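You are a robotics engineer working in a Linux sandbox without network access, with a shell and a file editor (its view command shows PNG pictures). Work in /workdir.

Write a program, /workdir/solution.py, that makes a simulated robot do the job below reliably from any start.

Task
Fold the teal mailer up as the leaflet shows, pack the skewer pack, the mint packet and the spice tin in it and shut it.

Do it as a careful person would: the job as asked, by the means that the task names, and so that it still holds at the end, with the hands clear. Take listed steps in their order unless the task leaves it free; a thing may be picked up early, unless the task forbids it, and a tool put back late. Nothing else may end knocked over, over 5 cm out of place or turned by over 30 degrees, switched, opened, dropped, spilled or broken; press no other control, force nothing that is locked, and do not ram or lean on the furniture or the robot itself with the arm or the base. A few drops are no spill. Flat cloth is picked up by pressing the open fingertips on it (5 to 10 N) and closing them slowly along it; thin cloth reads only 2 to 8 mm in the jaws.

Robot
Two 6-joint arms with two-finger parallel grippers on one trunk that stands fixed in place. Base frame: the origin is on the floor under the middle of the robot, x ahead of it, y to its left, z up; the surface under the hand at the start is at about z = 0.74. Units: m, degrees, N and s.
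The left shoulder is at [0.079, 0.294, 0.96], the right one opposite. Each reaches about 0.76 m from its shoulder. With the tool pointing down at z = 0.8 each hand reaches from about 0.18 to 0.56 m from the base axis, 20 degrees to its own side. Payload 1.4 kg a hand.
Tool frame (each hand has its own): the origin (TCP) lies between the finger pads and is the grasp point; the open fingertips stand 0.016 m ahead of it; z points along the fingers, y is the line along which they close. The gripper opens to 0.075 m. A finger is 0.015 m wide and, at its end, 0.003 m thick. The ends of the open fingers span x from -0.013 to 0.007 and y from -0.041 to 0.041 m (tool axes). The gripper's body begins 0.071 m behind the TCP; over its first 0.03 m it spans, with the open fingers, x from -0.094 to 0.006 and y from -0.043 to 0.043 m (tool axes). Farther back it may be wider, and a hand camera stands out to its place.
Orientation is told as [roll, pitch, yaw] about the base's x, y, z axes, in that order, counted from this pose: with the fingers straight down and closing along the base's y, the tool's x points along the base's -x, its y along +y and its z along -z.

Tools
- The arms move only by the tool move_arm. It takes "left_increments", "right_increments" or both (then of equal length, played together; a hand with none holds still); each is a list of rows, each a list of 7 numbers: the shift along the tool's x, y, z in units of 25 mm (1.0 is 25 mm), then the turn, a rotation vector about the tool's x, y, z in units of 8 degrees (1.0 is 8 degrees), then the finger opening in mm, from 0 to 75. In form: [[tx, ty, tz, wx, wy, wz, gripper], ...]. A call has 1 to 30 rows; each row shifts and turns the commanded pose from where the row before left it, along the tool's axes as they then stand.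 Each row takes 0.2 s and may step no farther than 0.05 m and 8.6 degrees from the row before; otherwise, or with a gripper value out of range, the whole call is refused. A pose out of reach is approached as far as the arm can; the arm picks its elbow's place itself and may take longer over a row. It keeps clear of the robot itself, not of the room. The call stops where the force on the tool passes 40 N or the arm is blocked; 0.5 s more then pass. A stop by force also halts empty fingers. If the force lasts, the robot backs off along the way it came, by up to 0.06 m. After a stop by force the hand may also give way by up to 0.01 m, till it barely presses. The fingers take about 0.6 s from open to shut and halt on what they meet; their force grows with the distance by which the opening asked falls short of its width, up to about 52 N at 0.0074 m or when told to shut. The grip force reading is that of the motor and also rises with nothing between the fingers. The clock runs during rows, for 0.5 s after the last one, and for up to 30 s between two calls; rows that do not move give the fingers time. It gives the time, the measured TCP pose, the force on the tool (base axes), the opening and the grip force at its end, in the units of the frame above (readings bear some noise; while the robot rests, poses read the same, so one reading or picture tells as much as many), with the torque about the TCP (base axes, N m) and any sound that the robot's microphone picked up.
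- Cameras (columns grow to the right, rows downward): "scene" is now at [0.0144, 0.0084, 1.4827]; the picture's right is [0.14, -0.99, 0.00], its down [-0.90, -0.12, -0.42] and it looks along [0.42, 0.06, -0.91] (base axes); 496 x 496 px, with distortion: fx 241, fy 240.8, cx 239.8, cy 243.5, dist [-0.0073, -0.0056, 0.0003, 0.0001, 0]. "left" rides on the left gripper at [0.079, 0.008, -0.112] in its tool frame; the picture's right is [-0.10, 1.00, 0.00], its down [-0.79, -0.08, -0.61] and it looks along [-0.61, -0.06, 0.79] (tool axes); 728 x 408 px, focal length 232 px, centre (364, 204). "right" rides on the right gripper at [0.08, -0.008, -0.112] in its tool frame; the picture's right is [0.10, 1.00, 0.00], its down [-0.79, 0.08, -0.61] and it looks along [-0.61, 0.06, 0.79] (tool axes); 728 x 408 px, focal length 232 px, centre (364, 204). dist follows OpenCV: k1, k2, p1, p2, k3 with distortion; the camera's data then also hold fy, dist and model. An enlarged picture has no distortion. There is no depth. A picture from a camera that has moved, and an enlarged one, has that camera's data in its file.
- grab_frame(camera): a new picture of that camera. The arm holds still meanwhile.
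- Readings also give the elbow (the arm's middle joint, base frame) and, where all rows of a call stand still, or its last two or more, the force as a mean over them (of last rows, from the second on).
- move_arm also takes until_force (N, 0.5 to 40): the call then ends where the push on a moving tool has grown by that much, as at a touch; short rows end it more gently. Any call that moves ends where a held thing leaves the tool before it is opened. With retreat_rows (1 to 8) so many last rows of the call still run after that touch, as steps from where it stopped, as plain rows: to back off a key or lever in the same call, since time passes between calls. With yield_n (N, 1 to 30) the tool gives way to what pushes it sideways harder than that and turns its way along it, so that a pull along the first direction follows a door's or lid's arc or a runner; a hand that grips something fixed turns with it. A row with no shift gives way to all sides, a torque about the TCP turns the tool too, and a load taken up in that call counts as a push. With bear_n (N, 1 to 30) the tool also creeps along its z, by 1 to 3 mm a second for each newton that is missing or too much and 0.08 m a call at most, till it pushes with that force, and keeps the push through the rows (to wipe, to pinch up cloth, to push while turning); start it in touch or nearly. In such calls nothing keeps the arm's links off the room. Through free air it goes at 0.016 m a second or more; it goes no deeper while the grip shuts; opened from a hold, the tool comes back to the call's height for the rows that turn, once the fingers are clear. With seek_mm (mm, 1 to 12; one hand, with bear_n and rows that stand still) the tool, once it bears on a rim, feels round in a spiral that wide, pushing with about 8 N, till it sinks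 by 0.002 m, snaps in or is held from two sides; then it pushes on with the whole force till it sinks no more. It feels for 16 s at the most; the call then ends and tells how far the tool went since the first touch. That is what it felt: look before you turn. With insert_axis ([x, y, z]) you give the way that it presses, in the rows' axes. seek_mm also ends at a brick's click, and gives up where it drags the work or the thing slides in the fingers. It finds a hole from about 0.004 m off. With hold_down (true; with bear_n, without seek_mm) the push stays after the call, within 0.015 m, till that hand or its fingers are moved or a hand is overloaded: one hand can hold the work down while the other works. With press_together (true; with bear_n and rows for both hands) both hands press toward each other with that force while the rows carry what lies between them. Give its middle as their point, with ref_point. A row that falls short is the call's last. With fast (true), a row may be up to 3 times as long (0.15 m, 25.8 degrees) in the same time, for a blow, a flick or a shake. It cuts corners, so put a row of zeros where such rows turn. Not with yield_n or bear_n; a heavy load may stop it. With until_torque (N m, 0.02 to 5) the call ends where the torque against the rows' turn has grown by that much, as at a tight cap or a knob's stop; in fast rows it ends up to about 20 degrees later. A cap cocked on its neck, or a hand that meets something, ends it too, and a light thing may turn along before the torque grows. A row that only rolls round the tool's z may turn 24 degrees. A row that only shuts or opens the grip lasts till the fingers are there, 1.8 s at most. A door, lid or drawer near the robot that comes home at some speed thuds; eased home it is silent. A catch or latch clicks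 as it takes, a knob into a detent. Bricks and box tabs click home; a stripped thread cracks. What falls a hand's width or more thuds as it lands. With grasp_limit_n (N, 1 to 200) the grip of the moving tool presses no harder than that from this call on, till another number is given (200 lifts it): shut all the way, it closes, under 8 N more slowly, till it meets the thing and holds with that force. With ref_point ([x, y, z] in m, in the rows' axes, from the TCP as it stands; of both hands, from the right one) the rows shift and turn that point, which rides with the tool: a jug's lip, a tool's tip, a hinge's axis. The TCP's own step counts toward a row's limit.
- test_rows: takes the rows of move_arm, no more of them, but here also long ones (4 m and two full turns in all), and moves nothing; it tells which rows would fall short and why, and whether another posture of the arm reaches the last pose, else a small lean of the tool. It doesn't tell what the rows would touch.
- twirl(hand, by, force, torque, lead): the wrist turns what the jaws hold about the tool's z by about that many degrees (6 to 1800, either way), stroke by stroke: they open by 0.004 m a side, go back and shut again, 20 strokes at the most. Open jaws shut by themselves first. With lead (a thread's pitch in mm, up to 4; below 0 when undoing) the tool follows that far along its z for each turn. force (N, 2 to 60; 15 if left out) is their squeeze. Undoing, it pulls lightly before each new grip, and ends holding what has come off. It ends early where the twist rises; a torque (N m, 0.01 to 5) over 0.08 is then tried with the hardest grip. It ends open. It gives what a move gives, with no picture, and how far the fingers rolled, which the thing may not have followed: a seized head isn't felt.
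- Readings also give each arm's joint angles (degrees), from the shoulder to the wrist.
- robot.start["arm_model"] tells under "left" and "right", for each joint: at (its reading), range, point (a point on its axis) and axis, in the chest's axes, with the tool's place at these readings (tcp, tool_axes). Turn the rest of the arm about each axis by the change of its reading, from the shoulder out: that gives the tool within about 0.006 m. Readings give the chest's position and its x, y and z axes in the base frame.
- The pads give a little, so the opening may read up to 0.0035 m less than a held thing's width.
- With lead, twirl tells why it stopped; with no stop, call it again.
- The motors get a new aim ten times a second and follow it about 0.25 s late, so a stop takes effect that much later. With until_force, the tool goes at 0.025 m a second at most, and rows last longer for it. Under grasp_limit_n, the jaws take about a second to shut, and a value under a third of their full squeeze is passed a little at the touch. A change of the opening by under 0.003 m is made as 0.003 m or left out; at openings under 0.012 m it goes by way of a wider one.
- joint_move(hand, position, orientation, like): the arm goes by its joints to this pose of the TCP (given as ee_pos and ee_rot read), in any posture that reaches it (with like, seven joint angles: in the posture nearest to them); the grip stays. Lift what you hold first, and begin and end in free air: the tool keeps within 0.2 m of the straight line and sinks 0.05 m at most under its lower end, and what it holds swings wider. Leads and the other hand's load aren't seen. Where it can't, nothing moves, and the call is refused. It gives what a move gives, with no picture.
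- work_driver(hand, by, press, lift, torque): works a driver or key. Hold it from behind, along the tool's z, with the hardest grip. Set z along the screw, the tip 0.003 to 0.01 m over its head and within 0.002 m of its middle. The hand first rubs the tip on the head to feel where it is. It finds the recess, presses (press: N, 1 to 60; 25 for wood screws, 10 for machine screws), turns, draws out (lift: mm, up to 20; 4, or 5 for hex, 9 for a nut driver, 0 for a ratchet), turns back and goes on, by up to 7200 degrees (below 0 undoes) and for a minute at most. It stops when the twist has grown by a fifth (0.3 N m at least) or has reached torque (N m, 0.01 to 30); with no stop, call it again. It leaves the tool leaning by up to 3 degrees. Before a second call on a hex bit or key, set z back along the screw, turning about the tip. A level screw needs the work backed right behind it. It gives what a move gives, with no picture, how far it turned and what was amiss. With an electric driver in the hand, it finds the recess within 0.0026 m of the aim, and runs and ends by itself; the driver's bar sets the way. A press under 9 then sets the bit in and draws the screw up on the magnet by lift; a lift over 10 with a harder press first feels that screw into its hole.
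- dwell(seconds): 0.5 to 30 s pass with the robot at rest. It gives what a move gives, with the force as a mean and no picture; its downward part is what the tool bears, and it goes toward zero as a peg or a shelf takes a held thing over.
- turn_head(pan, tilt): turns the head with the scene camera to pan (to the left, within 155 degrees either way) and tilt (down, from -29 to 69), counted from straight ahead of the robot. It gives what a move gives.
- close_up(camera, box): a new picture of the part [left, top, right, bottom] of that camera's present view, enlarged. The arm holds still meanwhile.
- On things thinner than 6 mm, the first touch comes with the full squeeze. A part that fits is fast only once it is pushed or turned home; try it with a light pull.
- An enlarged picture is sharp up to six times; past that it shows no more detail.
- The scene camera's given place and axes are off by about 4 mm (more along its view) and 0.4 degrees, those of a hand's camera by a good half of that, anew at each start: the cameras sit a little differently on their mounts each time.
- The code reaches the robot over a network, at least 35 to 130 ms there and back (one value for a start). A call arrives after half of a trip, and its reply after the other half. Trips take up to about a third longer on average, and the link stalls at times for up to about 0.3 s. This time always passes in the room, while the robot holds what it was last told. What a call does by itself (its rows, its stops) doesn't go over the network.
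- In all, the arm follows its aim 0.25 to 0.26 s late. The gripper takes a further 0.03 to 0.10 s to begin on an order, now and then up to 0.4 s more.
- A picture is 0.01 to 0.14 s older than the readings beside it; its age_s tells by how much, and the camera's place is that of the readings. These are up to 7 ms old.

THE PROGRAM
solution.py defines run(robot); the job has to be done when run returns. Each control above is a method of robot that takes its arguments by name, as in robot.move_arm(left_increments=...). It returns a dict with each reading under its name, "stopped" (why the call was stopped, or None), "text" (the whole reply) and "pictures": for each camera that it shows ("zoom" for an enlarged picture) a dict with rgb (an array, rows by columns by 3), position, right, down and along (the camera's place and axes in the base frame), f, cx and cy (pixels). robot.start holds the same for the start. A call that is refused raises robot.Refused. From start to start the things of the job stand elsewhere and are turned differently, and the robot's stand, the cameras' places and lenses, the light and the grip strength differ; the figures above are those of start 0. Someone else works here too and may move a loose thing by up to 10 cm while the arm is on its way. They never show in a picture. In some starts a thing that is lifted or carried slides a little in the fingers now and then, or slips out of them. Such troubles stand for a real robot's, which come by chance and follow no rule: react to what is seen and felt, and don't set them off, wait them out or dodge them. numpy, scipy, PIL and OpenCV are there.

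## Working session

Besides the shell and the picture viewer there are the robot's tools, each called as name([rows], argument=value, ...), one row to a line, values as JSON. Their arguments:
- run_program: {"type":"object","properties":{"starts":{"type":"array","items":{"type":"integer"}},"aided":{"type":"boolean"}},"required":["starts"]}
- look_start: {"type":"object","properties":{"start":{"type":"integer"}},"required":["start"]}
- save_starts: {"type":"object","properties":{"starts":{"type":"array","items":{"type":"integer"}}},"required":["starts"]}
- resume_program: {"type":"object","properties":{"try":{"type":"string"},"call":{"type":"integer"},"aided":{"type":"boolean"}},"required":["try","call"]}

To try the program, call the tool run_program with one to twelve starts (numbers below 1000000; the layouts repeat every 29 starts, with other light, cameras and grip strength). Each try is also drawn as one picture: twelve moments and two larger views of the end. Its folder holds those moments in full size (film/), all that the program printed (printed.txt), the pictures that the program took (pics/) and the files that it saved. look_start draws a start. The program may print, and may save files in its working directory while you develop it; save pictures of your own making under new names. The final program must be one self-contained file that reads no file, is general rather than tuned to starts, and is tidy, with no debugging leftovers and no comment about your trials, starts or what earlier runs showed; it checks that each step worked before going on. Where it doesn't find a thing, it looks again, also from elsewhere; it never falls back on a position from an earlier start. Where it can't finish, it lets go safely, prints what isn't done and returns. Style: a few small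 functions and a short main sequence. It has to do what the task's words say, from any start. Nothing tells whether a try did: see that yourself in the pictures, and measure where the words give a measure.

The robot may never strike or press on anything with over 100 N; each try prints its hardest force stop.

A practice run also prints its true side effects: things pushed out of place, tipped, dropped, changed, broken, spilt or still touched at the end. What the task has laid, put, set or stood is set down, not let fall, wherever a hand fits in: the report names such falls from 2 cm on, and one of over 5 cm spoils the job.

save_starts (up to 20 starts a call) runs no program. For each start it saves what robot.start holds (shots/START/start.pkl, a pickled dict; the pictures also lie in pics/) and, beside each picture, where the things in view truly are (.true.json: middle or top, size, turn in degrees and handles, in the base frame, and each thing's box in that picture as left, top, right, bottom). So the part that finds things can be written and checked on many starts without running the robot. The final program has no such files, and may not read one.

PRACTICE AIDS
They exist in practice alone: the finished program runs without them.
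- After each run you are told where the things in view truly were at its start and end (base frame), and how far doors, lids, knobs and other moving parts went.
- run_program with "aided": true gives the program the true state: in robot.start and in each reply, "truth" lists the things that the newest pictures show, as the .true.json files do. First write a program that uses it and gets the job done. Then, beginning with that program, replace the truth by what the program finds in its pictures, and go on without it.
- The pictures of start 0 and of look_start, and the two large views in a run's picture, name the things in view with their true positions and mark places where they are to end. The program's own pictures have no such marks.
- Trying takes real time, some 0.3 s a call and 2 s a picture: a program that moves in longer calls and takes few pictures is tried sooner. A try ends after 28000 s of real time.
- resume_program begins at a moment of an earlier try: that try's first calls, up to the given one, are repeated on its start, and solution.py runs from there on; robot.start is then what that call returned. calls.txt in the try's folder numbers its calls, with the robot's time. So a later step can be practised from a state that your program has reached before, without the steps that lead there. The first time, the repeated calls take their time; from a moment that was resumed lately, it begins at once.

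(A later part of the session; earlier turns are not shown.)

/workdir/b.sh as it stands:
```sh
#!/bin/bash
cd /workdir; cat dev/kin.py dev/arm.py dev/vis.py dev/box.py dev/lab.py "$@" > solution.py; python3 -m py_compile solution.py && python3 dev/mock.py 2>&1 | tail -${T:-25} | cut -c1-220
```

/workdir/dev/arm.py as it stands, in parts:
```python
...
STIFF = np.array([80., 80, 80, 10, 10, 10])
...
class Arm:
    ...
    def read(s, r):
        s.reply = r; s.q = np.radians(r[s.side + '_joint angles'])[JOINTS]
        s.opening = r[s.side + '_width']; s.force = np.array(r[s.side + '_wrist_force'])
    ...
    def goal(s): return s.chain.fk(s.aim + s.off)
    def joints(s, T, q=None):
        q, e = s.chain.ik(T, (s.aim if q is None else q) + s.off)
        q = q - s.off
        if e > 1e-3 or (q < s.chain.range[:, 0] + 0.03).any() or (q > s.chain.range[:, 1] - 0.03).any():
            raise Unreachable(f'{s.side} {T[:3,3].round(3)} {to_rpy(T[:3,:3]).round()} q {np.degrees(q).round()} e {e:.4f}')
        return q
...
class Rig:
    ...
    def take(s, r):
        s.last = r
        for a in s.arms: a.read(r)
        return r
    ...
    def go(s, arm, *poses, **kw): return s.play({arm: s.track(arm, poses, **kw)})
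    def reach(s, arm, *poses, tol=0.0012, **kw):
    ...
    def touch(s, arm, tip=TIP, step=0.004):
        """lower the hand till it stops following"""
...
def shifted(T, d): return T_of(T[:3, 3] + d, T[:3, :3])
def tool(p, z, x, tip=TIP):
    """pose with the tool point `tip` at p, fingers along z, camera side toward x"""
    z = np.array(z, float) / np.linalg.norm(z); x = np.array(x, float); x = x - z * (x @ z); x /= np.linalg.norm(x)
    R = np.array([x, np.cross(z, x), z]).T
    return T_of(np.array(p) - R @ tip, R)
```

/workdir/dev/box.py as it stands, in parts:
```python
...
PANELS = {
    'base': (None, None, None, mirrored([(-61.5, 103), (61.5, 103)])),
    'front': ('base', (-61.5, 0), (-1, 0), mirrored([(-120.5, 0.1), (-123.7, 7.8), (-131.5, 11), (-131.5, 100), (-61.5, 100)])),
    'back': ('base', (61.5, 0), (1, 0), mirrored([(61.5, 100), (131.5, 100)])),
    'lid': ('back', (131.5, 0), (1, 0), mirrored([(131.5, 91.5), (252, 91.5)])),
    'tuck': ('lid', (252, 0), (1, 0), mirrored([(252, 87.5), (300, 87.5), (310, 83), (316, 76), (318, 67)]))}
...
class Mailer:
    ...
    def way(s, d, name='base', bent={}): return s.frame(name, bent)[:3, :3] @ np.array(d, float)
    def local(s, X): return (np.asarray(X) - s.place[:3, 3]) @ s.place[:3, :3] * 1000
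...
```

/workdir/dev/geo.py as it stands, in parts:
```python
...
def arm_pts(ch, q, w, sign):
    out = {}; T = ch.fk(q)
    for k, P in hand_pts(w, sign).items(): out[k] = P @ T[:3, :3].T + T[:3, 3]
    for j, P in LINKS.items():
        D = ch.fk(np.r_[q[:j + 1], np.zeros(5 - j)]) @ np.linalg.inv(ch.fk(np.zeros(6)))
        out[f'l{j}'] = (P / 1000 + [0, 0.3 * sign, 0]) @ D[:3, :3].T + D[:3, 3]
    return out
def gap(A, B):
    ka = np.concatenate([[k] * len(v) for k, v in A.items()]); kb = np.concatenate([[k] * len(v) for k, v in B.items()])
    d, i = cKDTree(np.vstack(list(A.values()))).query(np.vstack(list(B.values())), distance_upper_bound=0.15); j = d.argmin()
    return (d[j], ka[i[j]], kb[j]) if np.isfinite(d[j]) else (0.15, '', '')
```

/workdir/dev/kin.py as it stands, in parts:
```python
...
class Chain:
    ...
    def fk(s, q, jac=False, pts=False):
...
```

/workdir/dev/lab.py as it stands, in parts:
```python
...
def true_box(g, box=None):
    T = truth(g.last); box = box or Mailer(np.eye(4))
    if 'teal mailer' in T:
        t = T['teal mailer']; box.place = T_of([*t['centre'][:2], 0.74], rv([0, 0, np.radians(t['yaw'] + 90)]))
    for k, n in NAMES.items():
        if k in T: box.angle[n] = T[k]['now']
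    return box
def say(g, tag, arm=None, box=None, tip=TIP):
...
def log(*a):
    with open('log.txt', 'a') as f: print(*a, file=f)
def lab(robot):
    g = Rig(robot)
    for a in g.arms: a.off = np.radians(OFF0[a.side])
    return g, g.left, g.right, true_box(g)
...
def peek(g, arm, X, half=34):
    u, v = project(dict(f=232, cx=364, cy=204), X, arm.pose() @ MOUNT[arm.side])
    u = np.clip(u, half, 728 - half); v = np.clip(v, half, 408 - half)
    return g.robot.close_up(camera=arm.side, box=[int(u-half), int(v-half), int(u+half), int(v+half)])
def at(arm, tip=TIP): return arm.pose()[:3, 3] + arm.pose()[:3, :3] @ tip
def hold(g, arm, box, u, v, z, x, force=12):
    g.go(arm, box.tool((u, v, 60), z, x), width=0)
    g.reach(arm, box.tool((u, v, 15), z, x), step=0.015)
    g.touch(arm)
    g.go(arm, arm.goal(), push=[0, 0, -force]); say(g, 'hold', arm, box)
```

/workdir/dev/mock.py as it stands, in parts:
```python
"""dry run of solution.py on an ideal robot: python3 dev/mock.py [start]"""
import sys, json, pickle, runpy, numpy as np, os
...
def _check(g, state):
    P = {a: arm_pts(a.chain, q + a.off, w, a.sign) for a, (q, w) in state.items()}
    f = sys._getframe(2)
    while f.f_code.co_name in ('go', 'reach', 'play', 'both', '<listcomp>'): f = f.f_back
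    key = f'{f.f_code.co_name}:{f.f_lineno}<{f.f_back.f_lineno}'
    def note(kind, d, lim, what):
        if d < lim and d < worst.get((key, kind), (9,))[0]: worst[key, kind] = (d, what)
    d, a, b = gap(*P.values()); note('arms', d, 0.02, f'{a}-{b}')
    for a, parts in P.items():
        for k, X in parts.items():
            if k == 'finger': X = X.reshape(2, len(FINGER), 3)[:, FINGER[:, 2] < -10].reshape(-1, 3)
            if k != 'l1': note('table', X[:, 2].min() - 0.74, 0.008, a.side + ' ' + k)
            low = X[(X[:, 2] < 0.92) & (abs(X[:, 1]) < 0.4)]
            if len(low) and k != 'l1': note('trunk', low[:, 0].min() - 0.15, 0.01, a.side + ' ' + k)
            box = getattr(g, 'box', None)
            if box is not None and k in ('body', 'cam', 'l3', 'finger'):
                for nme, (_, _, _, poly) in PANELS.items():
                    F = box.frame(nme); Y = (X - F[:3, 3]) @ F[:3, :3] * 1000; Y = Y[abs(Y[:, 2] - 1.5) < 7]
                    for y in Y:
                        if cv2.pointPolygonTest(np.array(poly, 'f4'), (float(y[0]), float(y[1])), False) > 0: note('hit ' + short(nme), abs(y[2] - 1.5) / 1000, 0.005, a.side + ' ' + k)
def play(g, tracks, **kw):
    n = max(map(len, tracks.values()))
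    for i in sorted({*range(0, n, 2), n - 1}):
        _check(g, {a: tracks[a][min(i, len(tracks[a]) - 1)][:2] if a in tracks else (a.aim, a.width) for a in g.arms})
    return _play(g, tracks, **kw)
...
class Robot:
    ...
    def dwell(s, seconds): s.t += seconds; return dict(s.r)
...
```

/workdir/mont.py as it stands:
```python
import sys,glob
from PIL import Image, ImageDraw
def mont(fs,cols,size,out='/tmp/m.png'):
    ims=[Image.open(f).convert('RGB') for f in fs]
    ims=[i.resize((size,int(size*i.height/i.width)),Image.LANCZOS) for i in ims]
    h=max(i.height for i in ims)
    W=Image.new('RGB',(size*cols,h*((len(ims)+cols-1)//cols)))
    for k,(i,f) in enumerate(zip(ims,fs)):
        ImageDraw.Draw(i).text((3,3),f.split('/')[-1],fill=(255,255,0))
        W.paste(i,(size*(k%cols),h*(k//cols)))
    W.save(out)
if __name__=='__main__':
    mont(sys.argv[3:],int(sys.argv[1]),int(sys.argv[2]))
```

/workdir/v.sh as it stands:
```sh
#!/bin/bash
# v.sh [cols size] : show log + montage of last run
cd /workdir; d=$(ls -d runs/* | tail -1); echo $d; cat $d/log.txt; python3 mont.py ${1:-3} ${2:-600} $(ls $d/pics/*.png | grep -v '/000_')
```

```bash
cd /workdir; python3 - <<'EOF'
s=open('dev/mock.py').read()
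s=s.replace("""    P = {a: arm_pts(a.chain, q + a.off, w, a.sign) for a, (q, w) in state.items()}
""","""    P = {a: arm_pts(a.chain, q + a.off, w, a.sign) for a, (q, w, f) in state.items()}
    C = {a: arm_pts(a.chain, q + a.chain.fk(q, True)[1][:3].T @ f / STIFF, w, a.sign) for a, (q, w, f) in state.items()}
""")
s=s.replace("""note('arms', d, 0.02, f'{a}-{b}')
""","""note('arms', d, 0.02, f'{a}-{b}')
    d, a, b = gap(*C.values()); note('ARMS CMD', d, 0.025, f'{a}-{b}')
""")
s=s.replace("tracks[a][min(i, len(tracks[a]) - 1)][:2] if a in tracks else (a.aim, a.width)","tracks[a][min(i, len(tracks[a]) - 1)] if a in tracks else (a.aim, a.width, a.push)")
open('dev/mock.py','w').write(s)
EOF
cat > dev/e10.py <<'EOF'
def pry(g, arm, other, box, name, p, d, side, F, top, W=45, lean=9, chord=None):
    """p: point on the edge (u, v); d: inward direction"""
    d = np.array([*d, 0.]); t = np.radians(lean); hinge = np.array(PANELS[name][1]); Lr = (hinge - p) @ d[:2]
    Z = np.sin(t) * d + [side, 0, -np.cos(t)]; X = [-1, 0, 0]
    R0 = box.tool((0, 0, 0), Z, X)[:3, :3]
    lo = np.array([0.006 * (1 if R0[2, 0] < 0 else -1), -np.sign(R0[:, 1] @ box.way(d)) * W / 2000, 0.016])
    P = lambda s, h: box.tool(np.array([*p, h]) + s * d, Z, X, lo)
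    g.go(arm, P(-12, 60), P(-12, 25), width=W)
    g.reach(arm, P(-7, 12))
    g.touch(arm, lo); say(g, 'down', arm, box, lo)
    h = box.local(at(arm, lo))[2]
    g.go(arm, P(0, h), push=box.way(2 * d + [0, 0, -2]), step=0.003)
    hp = other.push.copy()
    g.play({arm: [(arm.aim, W, box.way(F * d + [0, 0, -2]))], other: [(other.aim, other.width, hp - box.way(0.6 * F * d))]}); say(g, 'in', arm, box, lo)
    for a in top:
        r = np.radians(a)
        g.go(arm, P(Lr - Lr * np.cos(r), h + Lr * np.sin(r)), push=box.way((F if a < 25 else F / 2 if a < 45 else 1.5) * d + [0, 0, 1 * (a < 45)]), step=0.003); say(g, f'up {a}', arm, box, lo)
    g.play({other: [(other.aim, other.width, hp)]})
    return P, lo, Lr, h
def run(robot):
    g, L, R, box = lab(robot)
    g.go(R, box.tool((-90, -200, 120), [0, .15, -1], [-1, 0, 0]))
    hold(g, L, box, -45, 30, [0.1, -0.55, -0.8], [-1, 0, 0], 14); true_box(g, box)
    P, lo, Lr, h = pry(g, R, L, box, ('front ear', -1), np.array([-88, -157.]), (0, 1), 0.15, 5, (8, 16, 24, 32, 42, 55))
    peek(g, R, at(R, lo), 60)
    for a in (55, 75, 100, 125):
        r = np.radians(a)
        if a > 55:
            g.go(R, P(-8, 30), P(Lr - 32 / np.tan(r), 32), step=0.008); say(g, f'push {a}', R, box, lo)
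            g.go(R, P(-8, 30), step=0.01)
        else: g.go(R, P(-8, 45), step=0.01)
        say(g, 'off', R, box, lo)
    peek(g, R, at(R, lo), 100)
    g.take(robot.dwell(seconds=20)); say(g, 'wait')
    g.go(R, P(-30, 120)); g.go(L, shifted(L.goal(), [0, 0, 0.08]))
    g.go(R, box.tool((205, -200, 120), [0.55, .15, -1], [-1, 0, 0]))
    hold(g, L, box, 195, 30, [0.75, -0.55, -0.8], [-1, 0, 0], 14); true_box(g, box)
    P, lo, Lr, h = pry(g, R, L, box, ('wing', -1), np.array([205, -153.5]), (0, 1), 0.55, 7, (8, 16, 24, 32, 42, 55))
    peek(g, R, at(R, lo), 60)
    g.go(R, P(-8, 50), step=0.01); say(g, 'off', R, box, lo)
EOF
./b.sh dev/e10.py
```

```text
mock ok 85 s
```

run_program(starts=[0], aided=true)

```text
start 0: the program ran to its end; ended at 109 s after 70 calls; force stops 0; side effects: kit box lid is still touched; picture: runs/025_start0/film.png
truly, at the start (base frame, m): teal mailer middle [0.424, 0.016, 0.741], turned -90.0 degrees; skewer pack middle [0.3, -0.295, 0.748], turned -112.0 degrees; teal mailer inside top [0.428, 0.016, 0.743], turned -90.0 degrees; mint packet middle [0.284, 0.262, 0.748], turned -157.0 degrees; spice tin middle [0.228, 0.411, 0.748], turned -64.0 degrees; teal mailer left front ear middle [0.329, 0.144, 0.741], turned to -0.0 degrees (shut 90.0, open 0.0); teal mailer front wall middle [0.327, 0.017, 0.741], turned to 0.0 degrees (shut 90.0, open 0.0); teal mailer right front ear middle [0.327, -0.111, 0.741], turned to -0.0 degrees (shut 90.0, open 0.0); teal mailer left wall top middle [0.425, 0.194, 0.741], turned to 0.0 degrees (shut 90.0, open 0.0); teal mailer left inner wall middle [0.425, 0.232, 0.741], turned to 0.0 degrees (shut 90.0, open 0.0); teal mailer left outer wall middle [0.425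, 0.155, 0.741], turned to 0.0 degrees (shut 90.0, open 0.0); teal mailer right outer wall middle [0.423, -0.123, 0.741], turned to 0.0 degrees (shut 90.0, open 0.0); teal mailer right wall top middle [0.423, -0.162, 0.741], turned to 0.0 degrees (shut 90.0, open 0.0); teal mailer left back ear middle [0.52, 0.143, 0.741], turned to 0.0 degrees (shut 90.0, open 0.0); teal mailer right inner wall middle [0.422, -0.2, 0.741], turned to 0.0 degrees (shut 90.0, open 0.0); teal mailer right back ear middle [0.519, -0.112, 0.741], turned to 0.0 degrees (shut 90.0, open 0.0)
truly, at the end (base frame, m): teal mailer middle [0.424, 0.016, 0.742], turned -90.0 degrees; skewer pack middle [0.3, -0.295, 0.748], turned -112.0 degrees; teal mailer inside top [0.428, 0.016, 0.743], turned -90.0 degrees; mint packet middle [0.284, 0.262, 0.748], turned -157.0 degrees; spice tin middle [0.228, 0.411, 0.748], turned -64.0 degrees; teal mailer lid middle [0.616, 0.015, 0.741], turned to 0.0 degrees (shut 90.0, open 0.0); teal mailer right lid wing middle [0.616, -0.104, 0.743], turned to 4.2 degrees (shut 90.0, open 0.0); teal mailer left lid wing middle [0.617, 0.133, 0.742], turned to 0.1 degrees (shut 90.0, open 0.0); teal mailer back wall middle [0.521, 0.015, 0.742], turned to -0.0 degrees (shut 90.0, open 0.0); teal mailer tuck flap middle [0.708, 0.014, 0.742], turned to 0.1 degrees (shut 90.0, open 0.0); teal mailer right back ear middle [0.518, -0.112, 0.742], turned to 0.0 degrees (shut 90.0, open 0.0); teal mailer left back ear middle [0.52, 0.143, 0.742], turned to 0.1 degrees (shut 90.0, open 0.0); teal mailer right outer wall middle [0.423, -0.123, 0.742], turned to 0.0 degrees (shut 90.0, open 0.0); teal mailer left outer wall middle [0.425, 0.155, 0.742], turned to 0.0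 degrees (shut 90.0, open 0.0); teal mailer right wall top middle [0.422, -0.162, 0.742], turned to -0.0 degrees (shut 90.0, open 0.0); teal mailer right inner wall middle [0.422, -0.2, 0.742], turned to -0.0 degrees (shut 90.0, open 0.0)
truly, parts that move: teal mailer left front ear turns from 90 (shut) to 0 (open) degrees: -0 at the start, -0 to -0 on the way, 0 at the end; teal mailer front wall turns from 90 (shut) to 0 (open) degrees: 0 at the start, 0 to 0 on the way, 0 at the end; teal mailer right front ear turns from 90 (shut) to 0 (open) degrees: -0 at the start, -0 to 54.4 on the way, 24.2 at the end; teal mailer left wall top turns from 90 (shut) to 0 (open) degrees: 0 at the start, 0 to 0 on the way, -0 at the end; teal mailer left inner wall turns from 90 (shut) to 0 (open) degrees: 0 at the start, 0 to 0 on the way, -0 at the end; teal mailer left outer wall turns from 90 (shut) to 0 (open) degrees: 0 at the start, 0 to 0 on the way, 0 at the end; teal mailer right outer wall turns from 90 (shut) to 0 (open) degrees: 0 at the start, 0 to 0 on the way, 0 at the end; teal mailer right wall top turns from 90 (shut) to 0 (open) degrees: 0 at the start, 0 to 0 on the way, -0 at the end
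```

```bash
cd /workdir; ./v.sh 4 400
```

```text
runs/025_start0
touch [15.1 11.7  8.2  7.7] aim 3.0
[12] hold: [0.424, 0.016, 0.741] -90.0 t0  | tip [-45.4  31.9   5.8] err [ 0.6  2.5 -1.8] F [ 0.8  2.4 19.7] w 0.0 
touch [12.4  7.4  3.5  0.  -0.5 -0.5] aim -8.0
[22] down: [0.424, 0.016, 0.741] -90.0 t0  | tip [ -89.3 -164.4   -0.5] err [0. 0. 0.] F [ 1.6 -1.5 11. ] w 45.1 
[24] in: [0.424, 0.016, 0.741] -90.0 t0  | tip [ -88.5 -155.8    0.6] err [-0.5  1.2  1.1] F [-3.1 -6.6  3.8] w 45.3 
[25] up 8: [0.424, 0.016, 0.741] -90.0 t0 rFE=7 | tip [ -88.1 -154.9    8.2] err [-0.1  1.6  0.7] F [ 0.7 -6.3 -4.9] w 45.5 
[26] up 16: [0.424, 0.016, 0.741] -90.0 t0 rFE=14 | tip [ -88.2 -154.3   14.2] err [-0.2  0.5 -1. ] F [-0.9 -5.6 -5.5] w 45.3 
[27] up 24: [0.424, 0.016, 0.741] -90.0 t0 rFE=24 | tip [ -88.1 -151.5   23.4] err [-0.1  0.6  0.7] F [-0.4 -6.3 -4.1] w 45.3 
[29] up 32: [0.424, 0.016, 0.741] -90.0 t0 rFE=31 | tip [ -87.7 -148.3   30.4] err [ 0.3 -0.   0.6] F [-0.1 -4.  -4.3] w 45.3 
[30] up 42: [0.424, 0.016, 0.741] -90.0 t0 rFE=43 | tip [ -87.9 -141.4   39.6] err [0.1 1.  1.9] F [-0.6 -5.2 -4.4] w 45.3 
[32] up 55: [0.424, 0.016, 0.741] -90.0 t0 rFE=53 | tip [ -87.6 -134.9   46.4] err [ 0.4 -2.2  0.1] F [ 0.5 -4.  -3.7] w 45.1 
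[34] off: [0.424, 0.016, 0.741] -90.0 t0 rFE=24 | tip [ -89.4 -165.8   43.5] err [-1.4 -0.8 -1.5] F [ 6.   4.3 -2.1] w 45.1 
[36] push 75: [0.424, 0.016, 0.741] -90.0 t0 rFE=24 | tip [ -85.  -106.4   35.5] err [3.  2.2 3.5] F [-6.  -5.   1.7] w 45.1 
[38] off: [0.424, 0.016, 0.741] -90.0 t0 rFE=24 | tip [ -91.2 -166.2   27.4] err [-3.2 -1.2 -2.6] F [ 5.1  3.5 -2.5] w 45.1 
[41] push 100: [0.424, 0.016, 0.741] -90.0 t0 rFE=24 | tip [-86.4 -91.7  34.3] err [1.6 2.7 2.3] F [-6.3 -5.9  0.5] w 45.1 
[43] off: [0.424, 0.016, 0.741] -90.0 t0 rFE=24 | tip [ -90.4 -166.5   27.8] err [-2.4 -1.5 -2.2] F [ 5.6  3.3 -2.9] w 45.1 
[46] push 125: [0.424, 0.016, 0.741] -90.0 t0 rFE=24 | tip [-86.7 -74.   35.6] err [1.3 3.6 3.6] F [-6.1 -6.2  0.7] w 45.1 
[48] off: [0.424, 0.016, 0.741] -90.0 t0 rFE=24 | tip [ -90.2 -165.9   28.5] err [-2.2 -0.9 -1.5] F [ 6.5  3.5 -2.6] w 45.1 
[69] wait: [0.424, 0.015, 0.741] -90.0 t0 rFE=24 |  
touch [14.3 13.4 13.7] aim 7.0
[86] hold: [0.424, 0.016, 0.742] -90.0 t0  | tip [197.9  33.8   9.8] err [-2.4  3.  -3.9] F [-12.1   4.1  19.2] w 0.0 
touch [14.1  8.5  4.1  2.7  1.7] aim -4.0
[96] down: [0.424, 0.016, 0.742] -90.0 t0  | tip [ 204.1 -158.9    1.7] err [0. 0. 0.] F [-2.6 -0.3  7.3] w 45.1 
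[98] in: [0.424, 0.016, 0.742] -90.0 t0  | tip [ 202.6 -147.4    2.5] err [-2.4  6.1  0.8] F [-9.8 -8.8  4.7] w 45.5 
[100] up 8: [0.424, 0.016, 0.742] -90.0 t0 rW=4 | tip [ 204.1 -146.8    9.5] err [-0.9  6.1 -0.8] F [14.7 -3.2 -3.5] w 45.5 
[101] up 16: [0.424, 0.016, 0.742] -90.0 t0 rW=6 | tip [ 204.4 -146.7   12.6] err [-0.6  4.4 -6.1] F [ 8.  -5.2 -4.6] w 45.5 
[102] up 24: [0.424, 0.016, 0.742] -90.0 t0 rW=12 | tip [ 204.5 -145.5   18.5] err [-0.5  2.6 -8.4] F [ 1.5 -7.7 -4.3] w 45.5 
[103] up 32: [0.424, 0.016, 0.742] -90.0 t0 rW=20 | tip [ 204.3 -145.5   25.6] err [-0.7 -1.4 -8.9] F [-1.9 -5.1 -4.7] w 45.3 
[104] up 42: [0.424, 0.016, 0.742] -90.0 t0 rW=4 | tip [ 206.5 -112.4   42.8] err [ 1.5 25.2 -0.3] F [-11.3  -4.3  -0.6] w 45.1 
[106] up 55: [0.424, 0.016, 0.742] -90.0 t0 rW=4 | tip [ 205.4 -114.5   53.1] err [ 0.4 12.5  0.6] F [-18.8  -6.6  -0.8] w 45.1 
STOP stopped in row 1 (left hand): the arm was blocked (hand on something o []
[109] off: [0.424, 0.016, 0.742] -90.0 t0 rW=4 | tip [ 203.9 -164.    39.8] err [ -1.1  -2.5 -10.2] F [16.7  5.5 -1.4] w 45.1 
```

```bash
cd /workdir
python3 - <<'EOF'
s=open('dev/e10.py').read()
s=s[:s.index("    peek(g, R, at(R, lo), 60)\n    for a in (55")]
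s+='''    for a in (55, 75, 95, 115, 135, 135, 150):
        r = np.radians(a)
        if a > 55:
            up = 20 if a > 120 else 30
            g.go(R, P(-8, 14), P(25, 14), P(Lr - up / np.tan(min(r, 1.57)), up), P(Lr - up / np.tan(r) , up), step=0.008); say(g, f'push {a}', R, box, lo)
            if a > 110: peek(g, R, at(R, lo), 100)
            g.go(R, P(-8, 30), step=0.02)
        else: g.go(R, P(-8, 45), step=0.01)
        say(g, 'off')
        if a == 55: g.go(R, P(-8, 14), width=75); lo[1] *= 75 / 45
'''
open('dev/e10.py','w').write(s)
EOF
./b.sh dev/e10.py
```

```text
run:275<66 arms 13 body-finger
mock ok 54 s
```

```bash
cd /workdir; sed -i 's/hold(g, L, box, -45, 30/hold(g, L, box, -45, 60/' dev/e10.py; ./b.sh dev/e10.py
```

```text
mock ok 53 s
```

run_program(starts=[0], aided=true)

```text
start 0: the program ran to its end; ended at 68 s after 48 calls; force stops 0; side effects: kit box is still touched; picture: runs/026_start0/film.png
truly, at the start (base frame, m): teal mailer middle [0.424, 0.016, 0.741], turned -90.0 degrees; skewer pack middle [0.3, -0.295, 0.748], turned -112.0 degrees; teal mailer inside top [0.428, 0.016, 0.743], turned -90.0 degrees; mint packet middle [0.284, 0.262, 0.748], turned -157.0 degrees; spice tin middle [0.228, 0.411, 0.748], turned -64.0 degrees; teal mailer left front ear middle [0.329, 0.144, 0.741], turned to -0.0 degrees (shut 90.0, open 0.0); teal mailer front wall middle [0.327, 0.017, 0.741], turned to 0.0 degrees (shut 90.0, open 0.0); teal mailer right front ear middle [0.327, -0.111, 0.741], turned to -0.0 degrees (shut 90.0, open 0.0); teal mailer left wall top middle [0.425, 0.194, 0.741], turned to 0.0 degrees (shut 90.0, open 0.0); teal mailer left inner wall middle [0.425, 0.232, 0.741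], turned to 0.0 degrees (shut 90.0, open 0.0); teal mailer left outer wall middle [0.425, 0.155, 0.741], turned to 0.0 degrees (shut 90.0, open 0.0); teal mailer right outer wall middle [0.423, -0.123, 0.741], turned to 0.0 degrees (shut 90.0, open 0.0); teal mailer right wall top middle [0.423, -0.162, 0.741], turned to 0.0 degrees (shut 90.0, open 0.0); teal mailer left back ear middle [0.52, 0.143, 0.741], turned to 0.0 degrees (shut 90.0, open 0.0); teal mailer right inner wall middle [0.422, -0.2, 0.741], turned to 0.0 degrees (shut 90.0, open 0.0); teal mailer right back ear middle [0.519, -0.112, 0.741], turned to 0.0 degrees (shut 90.0, open 0.0)
truly, at the end (base frame, m): teal mailer middle [0.424, 0.014, 0.741], turned -90.0 degrees; skewer pack middle [0.3, -0.295, 0.748], turned -112.0 degrees; teal mailer inside top [0.428, 0.014, 0.743], turned -90.0 degrees; mint packet middle [0.284, 0.262, 0.748], turned -157.0 degrees; spice tin middle [0.228, 0.411, 0.748], turned -64.0 degrees; teal mailer right front ear middle [0.328, -0.113, 0.746], turned to 10.2 degrees (shut 90.0, open 0.0); teal mailer left front ear middle [0.329, 0.142, 0.742], turned to 0.0 degrees (shut 90.0, open 0.0); teal mailer left outer wall middle [0.425, 0.153, 0.742], turned to 0.0 degrees (shut 90.0, open 0.0); teal mailer front wall middle [0.328, 0.014, 0.741], turned to 0.0 degrees (shut 90.0, open 0.0); teal mailer right outer wall middle [0.424, -0.125, 0.742], turned to 0.0 degrees (shut 90.0, open 0.0); teal mailer right wall top middle [0.424, -0.164, 0.742], turned to -0.0 degrees (shut 90.0, open 0.0); teal mailer left wall top middle [0.425, 0.192, 0.742], turned to -0.0 degrees (shut 90.0, open 0.0); teal mailer right inner wall middle [0.424, -0.202, 0.742],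 turned to -0.0 degrees (shut 90.0, open 0.0); teal mailer left back ear middle [0.521, 0.141, 0.741], turned to 0.0 degrees (shut 90.0, open 0.0); teal mailer left inner wall middle [0.425, 0.23, 0.742], turned to -0.0 degrees (shut 90.0, open 0.0); teal mailer back wall middle [0.522, 0.013, 0.742], turned to -0.0 degrees (shut 90.0, open 0.0)
truly, parts that move: teal mailer left front ear turns from 90 (shut) to 0 (open) degrees: -0 at the start, -0 to -0 on the way, 0 at the end; teal mailer front wall turns from 90 (shut) to 0 (open) degrees: 0 at the start, 0 to 0 on the way, 0 at the end; teal mailer right front ear turns from 90 (shut) to 0 (open) degrees: -0 at the start, -0 to 30.4 on the way, 10.2 at the end; teal mailer left wall top turns from 90 (shut) to 0 (open) degrees: 0 at the start, 0 to 0 on the way, -0 at the end; teal mailer left inner wall turns from 90 (shut) to 0 (open) degrees: 0 at the start, 0 to 0 on the way, -0 at the end; teal mailer left outer wall turns from 90 (shut) to 0 (open) degrees: 0 at the start, 0 to 0 on the way, 0 at the end; teal mailer right outer wall turns from 90 (shut) to 0 (open) degrees: 0 at the start, 0 to 0 on the way, 0 at the end; teal mailer right wall top turns from 90 (shut) to 0 (open) degrees: 0 at the start, 0 to 0 on the way, -0 at the end
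```

```bash
cd /workdir; ./v.sh 4 400
```

```text
runs/026_start0
touch [14.2 12.5  7.7  7.   7. ] aim -1.0
[13] hold: [0.424, 0.014, 0.741] -90.0 t0  | tip [-43.4  59.6   5.4] err [ 0.7  1.7 -1.6] F [-1.   0.7 18.5] w 0.0 
touch [12.8  9.5  6.4  2.7 -0.5 -0.5] aim -8.0
[25] down: [0.424, 0.014, 0.741] -90.0 t0  | tip [ -87.2 -163.4   -0.5] err [0. 0. 0.] F [-0.8 -2.1  9.6] w 45.1 
[27] in: [0.424, 0.014, 0.741] -90.0 t0  | tip [ -87.8 -155.4    0.4] err [0.2 1.6 0.9] F [-3.3 -7.6  2.2] w 45.3 
[28] up 8: [0.424, 0.014, 0.741] -90.0 t0 rFE=7 | tip [ -86.9 -154.9    7.7] err [1.1 1.5 0.3] F [-0.7 -5.2 -3.8] w 45.3 
[29] up 16: [0.424, 0.014, 0.741] -90.0 t0 rFE=14 | tip [ -87.3 -154.2   14.6] err [ 0.7  0.6 -0.5] F [ 0.2 -6.  -5.9] w 45.3 
[30] up 24: [0.424, 0.014, 0.741] -90.0 t0 rFE=23 | tip [ -86.7 -150.9   23.3] err [1.3 1.1 0.6] F [ 0.  -6.4 -5. ] w 45.3 
[32] up 32: [0.424, 0.014, 0.741] -90.0 t0 rFE=30 | tip [ -86.9 -148.5   29.7] err [ 1.1 -0.1 -0. ] F [ 0.3 -4.3 -4.6] w 45.1 
[33] up 42: [0.424, 0.014, 0.741] -90.0 t0 rFE=10 | tip [ -83.4 -135.    39.4] err [4.6 7.4 1.8] F [-0.2 -1.2 -5.1] w 45.1 
[35] up 55: [0.424, 0.014, 0.741] -90.0 t0 rFE=10 | tip [ -87.8 -128.3   44.9] err [ 0.2  4.4 -1.3] F [ 0.  -1.  -5.3] w 45.1 
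[37] off: [0.424, 0.014, 0.741] -90.0 t0 rFE=10 |  
[41] push 75: [0.424, 0.014, 0.741] -90.0 t0 rFE=10 | tip [ -89.  -109.6   32.1] err [-1.  -1.6  2.1] F [-4.9 -4.4  0.6] w 75.0 
[42] off: [0.424, 0.014, 0.741] -90.0 t0 rFE=10 |  
[45] push 95: [0.424, 0.014, 0.741] -90.0 t0 rFE=10 | tip [-89.3 -99.3  30.7] err [-1.3 -1.9  0.7] F [-6.2 -6.7  1.1] w 75.0 
[47] off: [0.424, 0.014, 0.741] -90.0 t0 rFE=10 |  
[50] push 115: [0.424, 0.014, 0.741] -90.0 t0 rFE=10 | tip [-89.3 -87.4  31.1] err [-1.3 -1.3  1.1] F [-6.  -5.9  1.8] w 75.0 
[52] off: [0.424, 0.014, 0.741] -90.0 t0 rFE=10 |  
[55] push 135: [0.424, 0.014, 0.741] -90.0 t0 rFE=10 | tip [-90.4 -82.2  20.7] err [-2.4 -2.2  0.7] F [-4.9 -5.9  1.4] w 75.0 
[57] off: [0.424, 0.014, 0.741] -90.0 t0 rFE=10 |  
[60] push 135: [0.424, 0.014, 0.741] -90.0 t0 rFE=10 | tip [-89.7 -81.   20.9] err [-1.7 -1.   0.9] F [-6.  -6.4  1.4] w 75.0 
[62] off: [0.424, 0.014, 0.741] -90.0 t0 rFE=10 |  
[66] push 150: [0.424, 0.014, 0.741] -90.0 t0 rFE=10 | tip [-89.5 -66.5  20.8] err [-1.5 -1.2  0.8] F [-6.5 -6.6  1.4] w 75.0 
[68] off: [0.424, 0.014, 0.741] -90.0 t0 rFE=10 |  
```

```bash
cd /workdir; python3 - <<'EOF'
s=open('dev/e10.py').read()
a=s.index("    for a in top:"); b=s.index("    g.play({other: [(other.aim, other.width, hp)]})")
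s=s[:a]+'''    tr = []; q = arm.aim
    for a in np.arange(3, top + 1, 3):
        r = np.radians(a); k = np.radians(max(0, a - 20)); f = F * min(1, 1.3 - a / 100)
        q = arm.joints(P(Lr - Lr * np.cos(r), h + Lr * np.sin(r)), q); tr.append((q, W, box.way(f * np.cos(k) * d + [0, 0, 1 - f * np.sin(k)])))
    g.play({arm: tr}); say(g, f'up {a}', arm, box, lo)
'''+s[b:]
s=s.replace("5, (8, 16, 24, 32, 42, 55))","5, 57)")
s=s.replace("g.go(R, P(-8, 14), P(25, 14)","g.go(R, P(-8, 10), P(20, 10)").replace("if a == 55: g.go(R, P(-8, 14), width=75)","if a == 55: g.go(R, P(-8, 45), width=75)")
open('dev/e10.py','w').write(s)
EOF
./b.sh dev/e10.py
```

```text
mock ok 51 s
```

run_program(starts=[0], aided=true)

```text
start 0: the program ran to its end; ended at 64 s after 42 calls; force stops 0; side effects: kit box is still touched; picture: runs/027_start0/film.png
truly, at the start (base frame, m): teal mailer middle [0.424, 0.016, 0.741], turned -90.0 degrees; skewer pack middle [0.3, -0.295, 0.748], turned -112.0 degrees; teal mailer inside top [0.428, 0.016, 0.743], turned -90.0 degrees; mint packet middle [0.284, 0.262, 0.748], turned -157.0 degrees; spice tin middle [0.228, 0.411, 0.748], turned -64.0 degrees; teal mailer left front ear middle [0.329, 0.144, 0.741], turned to -0.0 degrees (shut 90.0, open 0.0); teal mailer front wall middle [0.327, 0.017, 0.741], turned to 0.0 degrees (shut 90.0, open 0.0); teal mailer right front ear middle [0.327, -0.111, 0.741], turned to -0.0 degrees (shut 90.0, open 0.0); teal mailer left wall top middle [0.425, 0.194, 0.741], turned to 0.0 degrees (shut 90.0, open 0.0); teal mailer left inner wall middle [0.425, 0.232, 0.741], turned to 0.0 degrees (shut 90.0, open 0.0); teal mailer left outer wall middle [0.425, 0.155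, 0.741], turned to 0.0 degrees (shut 90.0, open 0.0); teal mailer right outer wall middle [0.423, -0.123, 0.741], turned to 0.0 degrees (shut 90.0, open 0.0); teal mailer right wall top middle [0.423, -0.162, 0.741], turned to 0.0 degrees (shut 90.0, open 0.0); teal mailer left back ear middle [0.52, 0.143, 0.741], turned to 0.0 degrees (shut 90.0, open 0.0); teal mailer right inner wall middle [0.422, -0.2, 0.741], turned to 0.0 degrees (shut 90.0, open 0.0); teal mailer right back ear middle [0.519, -0.112, 0.741], turned to 0.0 degrees (shut 90.0, open 0.0)
truly, at the end (base frame, m): teal mailer middle [0.424, 0.013, 0.741], turned -90.0 degrees; skewer pack middle [0.3, -0.295, 0.748], turned -112.0 degrees; teal mailer inside top [0.428, 0.013, 0.743], turned -90.0 degrees; mint packet middle [0.284, 0.262, 0.748], turned -157.0 degrees; spice tin middle [0.228, 0.411, 0.748], turned -64.0 degrees; teal mailer right front ear middle [0.329, -0.095, 0.768], turned to 72.6 degrees (shut 90.0, open 0.0); teal mailer left front ear middle [0.329, 0.14, 0.742], turned to 0.0 degrees (shut 90.0, open 0.0); teal mailer left outer wall middle [0.424, 0.152, 0.742], turned to 0.0 degrees (shut 90.0, open 0.0); teal mailer front wall middle [0.328, 0.013, 0.741], turned to 0.0 degrees (shut 90.0, open 0.0); teal mailer right outer wall middle [0.424, -0.126, 0.742], turned to 0.0 degrees (shut 90.0, open 0.0); teal mailer right wall top middle [0.424, -0.165, 0.742], turned to -0.0 degrees (shut 90.0, open 0.0); teal mailer left wall top middle [0.424, 0.191, 0.742], turned to -0.0 degrees (shut 90.0, open 0.0); teal mailer right inner wall middle [0.424, -0.203, 0.742], turned to -0.0 degrees (shut 90.0, open 0.0); teal mailer left back ear middle [0.52, 0.14, 0.741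], turned to 0.0 degrees (shut 90.0, open 0.0); teal mailer left inner wall middle [0.424, 0.229, 0.742], turned to -0.0 degrees (shut 90.0, open 0.0); teal mailer back wall middle [0.522, 0.013, 0.742], turned to -0.0 degrees (shut 90.0, open 0.0)
truly, parts that move: teal mailer left front ear turns from 90 (shut) to 0 (open) degrees: -0 at the start, -0 to -0 on the way, 0 at the end; teal mailer front wall turns from 90 (shut) to 0 (open) degrees: 0 at the start, 0 to 0 on the way, 0 at the end; teal mailer right front ear turns from 90 (shut) to 0 (open) degrees: -0 at the start, -0 to 143.2 on the way, 72.6 at the end; teal mailer left wall top turns from 90 (shut) to 0 (open) degrees: 0 at the start, 0 to 0 on the way, -0 at the end; teal mailer left inner wall turns from 90 (shut) to 0 (open) degrees: 0 at the start, 0 to 0 on the way, -0 at the end; teal mailer left outer wall turns from 90 (shut) to 0 (open) degrees: 0 at the start, 0 to 0 on the way, 0 at the end; teal mailer right outer wall turns from 90 (shut) to 0 (open) degrees: 0 at the start, 0 to 0 on the way, 0 at the end; teal mailer right wall top turns from 90 (shut) to 0 (open) degrees: 0 at the start, 0 to 0 on the way, -0 at the end
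```

```bash
cd /workdir; ./v.sh 4 400
```

```text
runs/027_start0
touch [14.1 10.7  7.9  7.4  7.5] aim -1.0
[14] hold: [0.424, 0.013, 0.741] -90.0 t0  | tip [-42.5  58.    6.1] err [ 0.9  2.1 -1.4] F [-0.6  2.  17.4] w 0.0 
touch [11.6  9.1  5.2  1.8 -0.3 -0.3] aim -8.0
[24] down: [0.424, 0.013, 0.741] -90.0 t0  | tip [ -86.6 -162.4   -0.3] err [0. 0. 0.] F [-0.2 -2.2  9.4] w 45.1 
[25] in: [0.424, 0.013, 0.741] -90.0 t0  | tip [ -86.8 -155.6    0.5] err [1.2 1.4 0.8] F [-3.9 -9.7  2.4] w 45.3 
[30] up 57: [0.424, 0.013, 0.741] -90.0 t0 rFE=59 | tip [ -85.7 -129.8   49.8] err [2.3 1.3 2.3] F [ 0.8 -5.2 -2.2] w 45.1 
[32] off: [0.424, 0.013, 0.741] -90.0 t0 rFE=28 |  
[37] push 75: [0.424, 0.013, 0.741] -90.0 t0 rFE=70 | tip [ -86.9 -118.8   32. ] err [  1.1 -10.8   2. ] F [-4.3 -4.6 -2. ] w 75.0 
[38] off: [0.424, 0.013, 0.741] -90.0 t0 rFE=33 |  
[41] push 95: [0.424, 0.013, 0.741] -90.0 t0 rFE=84 | tip [ -86.7 -105.    30.2] err [ 1.3 -7.6  0.2] F [-6.1 -7.6  0.6] w 75.0 
[43] off: [0.424, 0.013, 0.741] -90.0 t0 rFE=41 |  
[46] push 115: [0.424, 0.013, 0.741] -90.0 t0 rFE=103 | tip [-88.4 -94.9  30.3] err [-0.4 -8.9  0.3] F [-6.4 -8.1  1.3] w 75.0 
[48] off: [0.424, 0.013, 0.741] -90.0 t0 rFE=51 |  
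[51] push 135: [0.424, 0.013, 0.741] -90.0 t0 rFE=114 | tip [-88.1 -93.2  20.8] err [ -0.1 -13.2   0.8] F [-4.5 -7.9  1.3] w 75.0 
[53] off: [0.424, 0.013, 0.741] -90.0 t0 rFE=56 |  
[56] push 135: [0.424, 0.013, 0.741] -90.0 t0 rFE=114 | tip [-88.4 -93.2  20.7] err [ -0.4 -13.2   0.7] F [-4.6 -9.7  0.4] w 75.0 
[58] off: [0.424, 0.013, 0.741] -90.0 t0 rFE=59 |  
[62] push 150: [0.424, 0.013, 0.741] -90.0 t0 rFE=143 | tip [-90.6 -78.1  20.9] err [ -2.6 -12.7   0.9] F [-5.9 -7.9  1.9] w 75.0 
[64] off: [0.424, 0.013, 0.741] -90.0 t0 rFE=73 |  
```

```bash
cd /workdir
python3 - <<'EOF'
s=open('dev/e10.py').read()
s=s[:s.index("    for a in (55, 75")]
s+='''    g.go(R, P(-8, 45), step=0.01); say(g, 'off')
    g.go(R, P(-8, 45), width=75); lo[1] *= 75 / 45
    g.go(R, P(-8, 10), P(20, 10), P(45, 30))
    def ang(): return true_box(g, box).angle['front ear', -1]
    for s, wait in ((68, 0), (68, 0), (68, 0), (68, 3), (68, 10), (68, 30), (68, 60), (68, 0), (90, 0), (90, 10), (90, 30)):
        g.go(R, P(s, 28), step=0.015)
        for i in range(int(np.ceil(wait / 30))): g.take(robot.dwell(seconds=min(30, wait)))
        a = ang(); e = box.local(at(R, lo))[1] + 157 - s
        g.go(R, P(0, 28), step=0.02); b = ang(); g.take(robot.dwell(seconds=3))
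        log(s, wait, a, round(e, 1), b, ang())
    g.take(robot.dwell(seconds=30)); log(ang())
'''
open('dev/e11.py','w').write(s)
EOF
./b.sh dev/e11.py
```

```text
mock ok 262 s
```

run_program(starts=[0], aided=true)

```text
start 0: the program ran to its end; ended at 286 s after 68 calls; force stops 0; side effects: kit box is still touched; picture: runs/028_start0/film.png
truly, at the start (base frame, m): teal mailer middle [0.424, 0.016, 0.741], turned -90.0 degrees; skewer pack middle [0.3, -0.295, 0.748], turned -112.0 degrees; teal mailer inside top [0.428, 0.016, 0.743], turned -90.0 degrees; mint packet middle [0.284, 0.262, 0.748], turned -157.0 degrees; spice tin middle [0.228, 0.411, 0.748], turned -64.0 degrees; teal mailer left front ear middle [0.329, 0.144, 0.741], turned to -0.0 degrees (shut 90.0, open 0.0); teal mailer front wall middle [0.327, 0.017, 0.741], turned to 0.0 degrees (shut 90.0, open 0.0); teal mailer right front ear middle [0.327, -0.111, 0.741], turned to -0.0 degrees (shut 90.0, open 0.0); teal mailer left wall top middle [0.425, 0.194, 0.741], turned to 0.0 degrees (shut 90.0, open 0.0); teal mailer left inner wall middle [0.425, 0.232, 0.741], turned to 0.0 degrees (shut 90.0, open 0.0); teal mailer left outer wall middle [0.425, 0.155, 0.741], turned to 0.0 degrees (shut 90.0, open 0.0); teal mailer right outer wall middle [0.423, -0.123, 0.741], turned to 0.0 degrees (shut 90.0, open 0.0); teal mailer right wall top middle [0.423, -0.162, 0.741], turned to 0.0 degrees (shut 90.0, open 0.0); teal mailer left back ear middle [0.52, 0.143, 0.741], turned to 0.0 degrees (shut 90.0, open 0.0); teal mailer right inner wall middle [0.422, -0.2, 0.741], turned to 0.0 degrees (shut 90.0, open 0.0); teal mailer right back ear middle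 [0.519, -0.112, 0.741], turned to 0.0 degrees (shut 90.0, open 0.0)
truly, at the end (base frame, m): teal mailer middle [0.424, 0.014, 0.741], turned -90.0 degrees; skewer pack middle [0.3, -0.295, 0.748], turned -112.0 degrees; teal mailer inside top [0.428, 0.014, 0.743], turned -90.0 degrees; mint packet middle [0.284, 0.262, 0.748], turned -157.0 degrees; spice tin middle [0.228, 0.411, 0.748], turned -64.0 degrees; teal mailer right front ear middle [0.328, -0.089, 0.769], turned to 81.7 degrees (shut 90.0, open 0.0); teal mailer left front ear middle [0.329, 0.143, 0.742], turned to 0.0 degrees (shut 90.0, open 0.0); teal mailer left outer wall middle [0.425, 0.153, 0.742], turned to 0.0 degrees (shut 90.0, open 0.0); teal mailer front wall middle [0.327, 0.015, 0.741], turned to 0.0 degrees (shut 90.0, open 0.0); teal mailer right outer wall middle [0.423, -0.125, 0.742], turned to 0.0 degrees (shut 90.0, open 0.0); teal mailer right wall top middle [0.423, -0.164, 0.742], turned to -0.0 degrees (shut 90.0, open 0.0); teal mailer left wall top middle [0.425, 0.192, 0.742], turned to -0.0 degrees (shut 90.0, open 0.0); teal mailer right inner wall middle [0.423, -0.202, 0.742], turned to -0.0 degrees (shut 90.0, open 0.0); teal mailer left back ear middle [0.521, 0.141, 0.741], turned to 0.0 degrees (shut 90.0, open 0.0); teal mailer left inner wall middle [0.426, 0.23, 0.742], turned to -0.0 degrees (shut 90.0, open 0.0); teal mailer back wall middle [0.521, 0.014, 0.742], turned to -0.0 degrees (shut 90.0, open 0.0)
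truly, parts that move: teal mailer left front ear turns from 90 (shut) to 0 (open) degrees: -0 at the start, -0 to -0 on the way, 0 at the end; teal mailer front wall turns from 90 (shut) to 0 (open) degrees: 0 at the start, 0 to 0 on the way, 0 at the end; teal mailer right front ear turns from 90 (shut) to 0 (open) degrees: -0 at the start, -0 to 137.2 on the way, 81.7 at the end; teal mailer left wall top turns from 90 (shut) to 0 (open) degrees: 0 at the start, 0 to 0 on the way, -0 at the end; teal mailer left inner wall turns from 90 (shut) to 0 (open) degrees: 0 at the start, 0 to 0 on the way, -0 at the end; teal mailer left outer wall turns from 90 (shut) to 0 (open) degrees: 0 at the start, 0 to 0 on the way, 0 at the end; teal mailer right outer wall turns from 90 (shut) to 0 (open) degrees: 0 at the start, 0 to 0 on the way, 0 at the end; teal mailer right wall top turns from 90 (shut) to 0 (open) degrees: 0 at the start, 0 to 0 on the way, -0 at the end
```

```bash
cd /workdir; cat $(ls -d runs/* | tail -1)/log.txt
```

```text
touch [14.4 13.7  8.   7.6] aim 3.0
[12] hold: [0.424, 0.016, 0.741] -90.0 t0  | tip [-44.2  61.2   5.4] err [-0.   2.  -2.2] F [-1.4  2.6 17.6] w 0.0 
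touch [12.1  8.4  3.8  0.6 -0.4 -0.4] aim -8.0
[23] down: [0.424, 0.016, 0.741] -90.0 t0  | tip [ -88.2 -164.8   -0.4] err [0. 0. 0.] F [-0.9 -2.  10.2] w 45.1 
[25] in: [0.424, 0.016, 0.741] -90.0 t0  | tip [ -89.6 -155.3    0.6] err [-1.6  1.7  1.1] F [-6.1 -8.3  3.4] w 45.3 
[30] up 57: [0.424, 0.016, 0.741] -90.0 t0 rFE=54 | tip [ -89.1 -133.8   46.2] err [-1.1 -2.8 -1.1] F [ 0.5 -5.4 -2.7] w 45.1 
[32] off: [0.424, 0.016, 0.741] -90.0 t0 rFE=25 |  
68 0 82.9 -16.4 40.1 40.1
68 0 83.4 -16.3 42.1 42.1
68 0 95.1 -10.3 45.9 45.9
68 3 96.7 -9.5 53.8 53.7
68 10 99.9 -6.9 58.0 58.0
68 30 101.3 -6.6 59.0 59.0
68 60 104.5 -5.7 61.1 61.0
68 0 99.2 -8.1 61.1 61.0
90 0 132.4 -11.6 66.8 66.8
90 10 134.0 -10.1 79.4 79.3
90 30 137.2 -6.5 81.7 81.7
81.7
```

```bash
cd /workdir
cat > dev/e12.py <<'EOF'
def run(robot):
    g, L, R, box = lab(robot); W = 40; V = -45
    g.go(R, box.tool((-140, -100, 120), [0, .1, -1], [0, -1, 0]), width=W)
    hold(g, L, box, 45, V + 45, [0.0, -0.66, -0.75], [-0.4, 1, 0], 16); true_box(g, box)
    for F, lean, side in ((8, 8, 0.0), (10, 8, 0.0), (6, 8, 0.0), (8, 8, 0.15), (8, 3, 0.0), (8, 14, 0.0), (6, 3, 0.15), (10, 8, 0.15), (8, 8, 0.3)):
        Z = [np.tan(np.radians(lean)), side, -1]; X = [0, -1, 0]
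        lo = np.array([0.006, W / 2000, 0.016]); lo[1] *= -np.sign(box.tool((0, 0, 0), Z, X)[0, 1])
        P = lambda s, h: box.tool((-131.5 + s, V, h), Z, X, lo)
        g.go(R, P(-12, 25)); g.reach(R, P(-7, 10)); g.touch(R, lo)
        h = box.local(at(R, lo))[2]
        g.go(R, P(0, h), push=box.way([2, 0, -2]), step=0.003)
        g.play({R: [(R.aim, W, box.way([F, 0, -2]))], L: [(L.aim, 0, box.way([-F * 0.4, 0, -16]))]})
        tr = []; q = R.aim
        for a in np.arange(2, 15, 2):
            r = np.radians(a); q = R.joints(P(70 - 70 * np.cos(r), h + 70 * np.sin(r)), q); tr.append((q, W, box.way([F, 0, min(a / 2, 2.5)])))
        g.play({R: tr}); say(g, f'{F} {lean} {side} h {h:.1f}', R, box, lo)
        g.play({R: [(R.aim, W, np.zeros(3))], L: [(L.aim, 0, box.way([0, 0, -16]))]})
        g.go(R, P(-20, h + 25)); true_box(g, box)
EOF
./b.sh dev/e12.py
```

```text
run:262<66 ARMS CMD 14 l2-l3
run:258<66 ARMS CMD 20 l2-l3
mock ok 86 s
```

```bash
cd /workdir; sed -i 's/V = -45/V = -60/; s/45, V + 45,/45, V + 60,/' dev/e12.py; ./b.sh dev/e12.py
```

```text
run:262<66 ARMS CMD 25 l2-l3
mock ok 86 s
```

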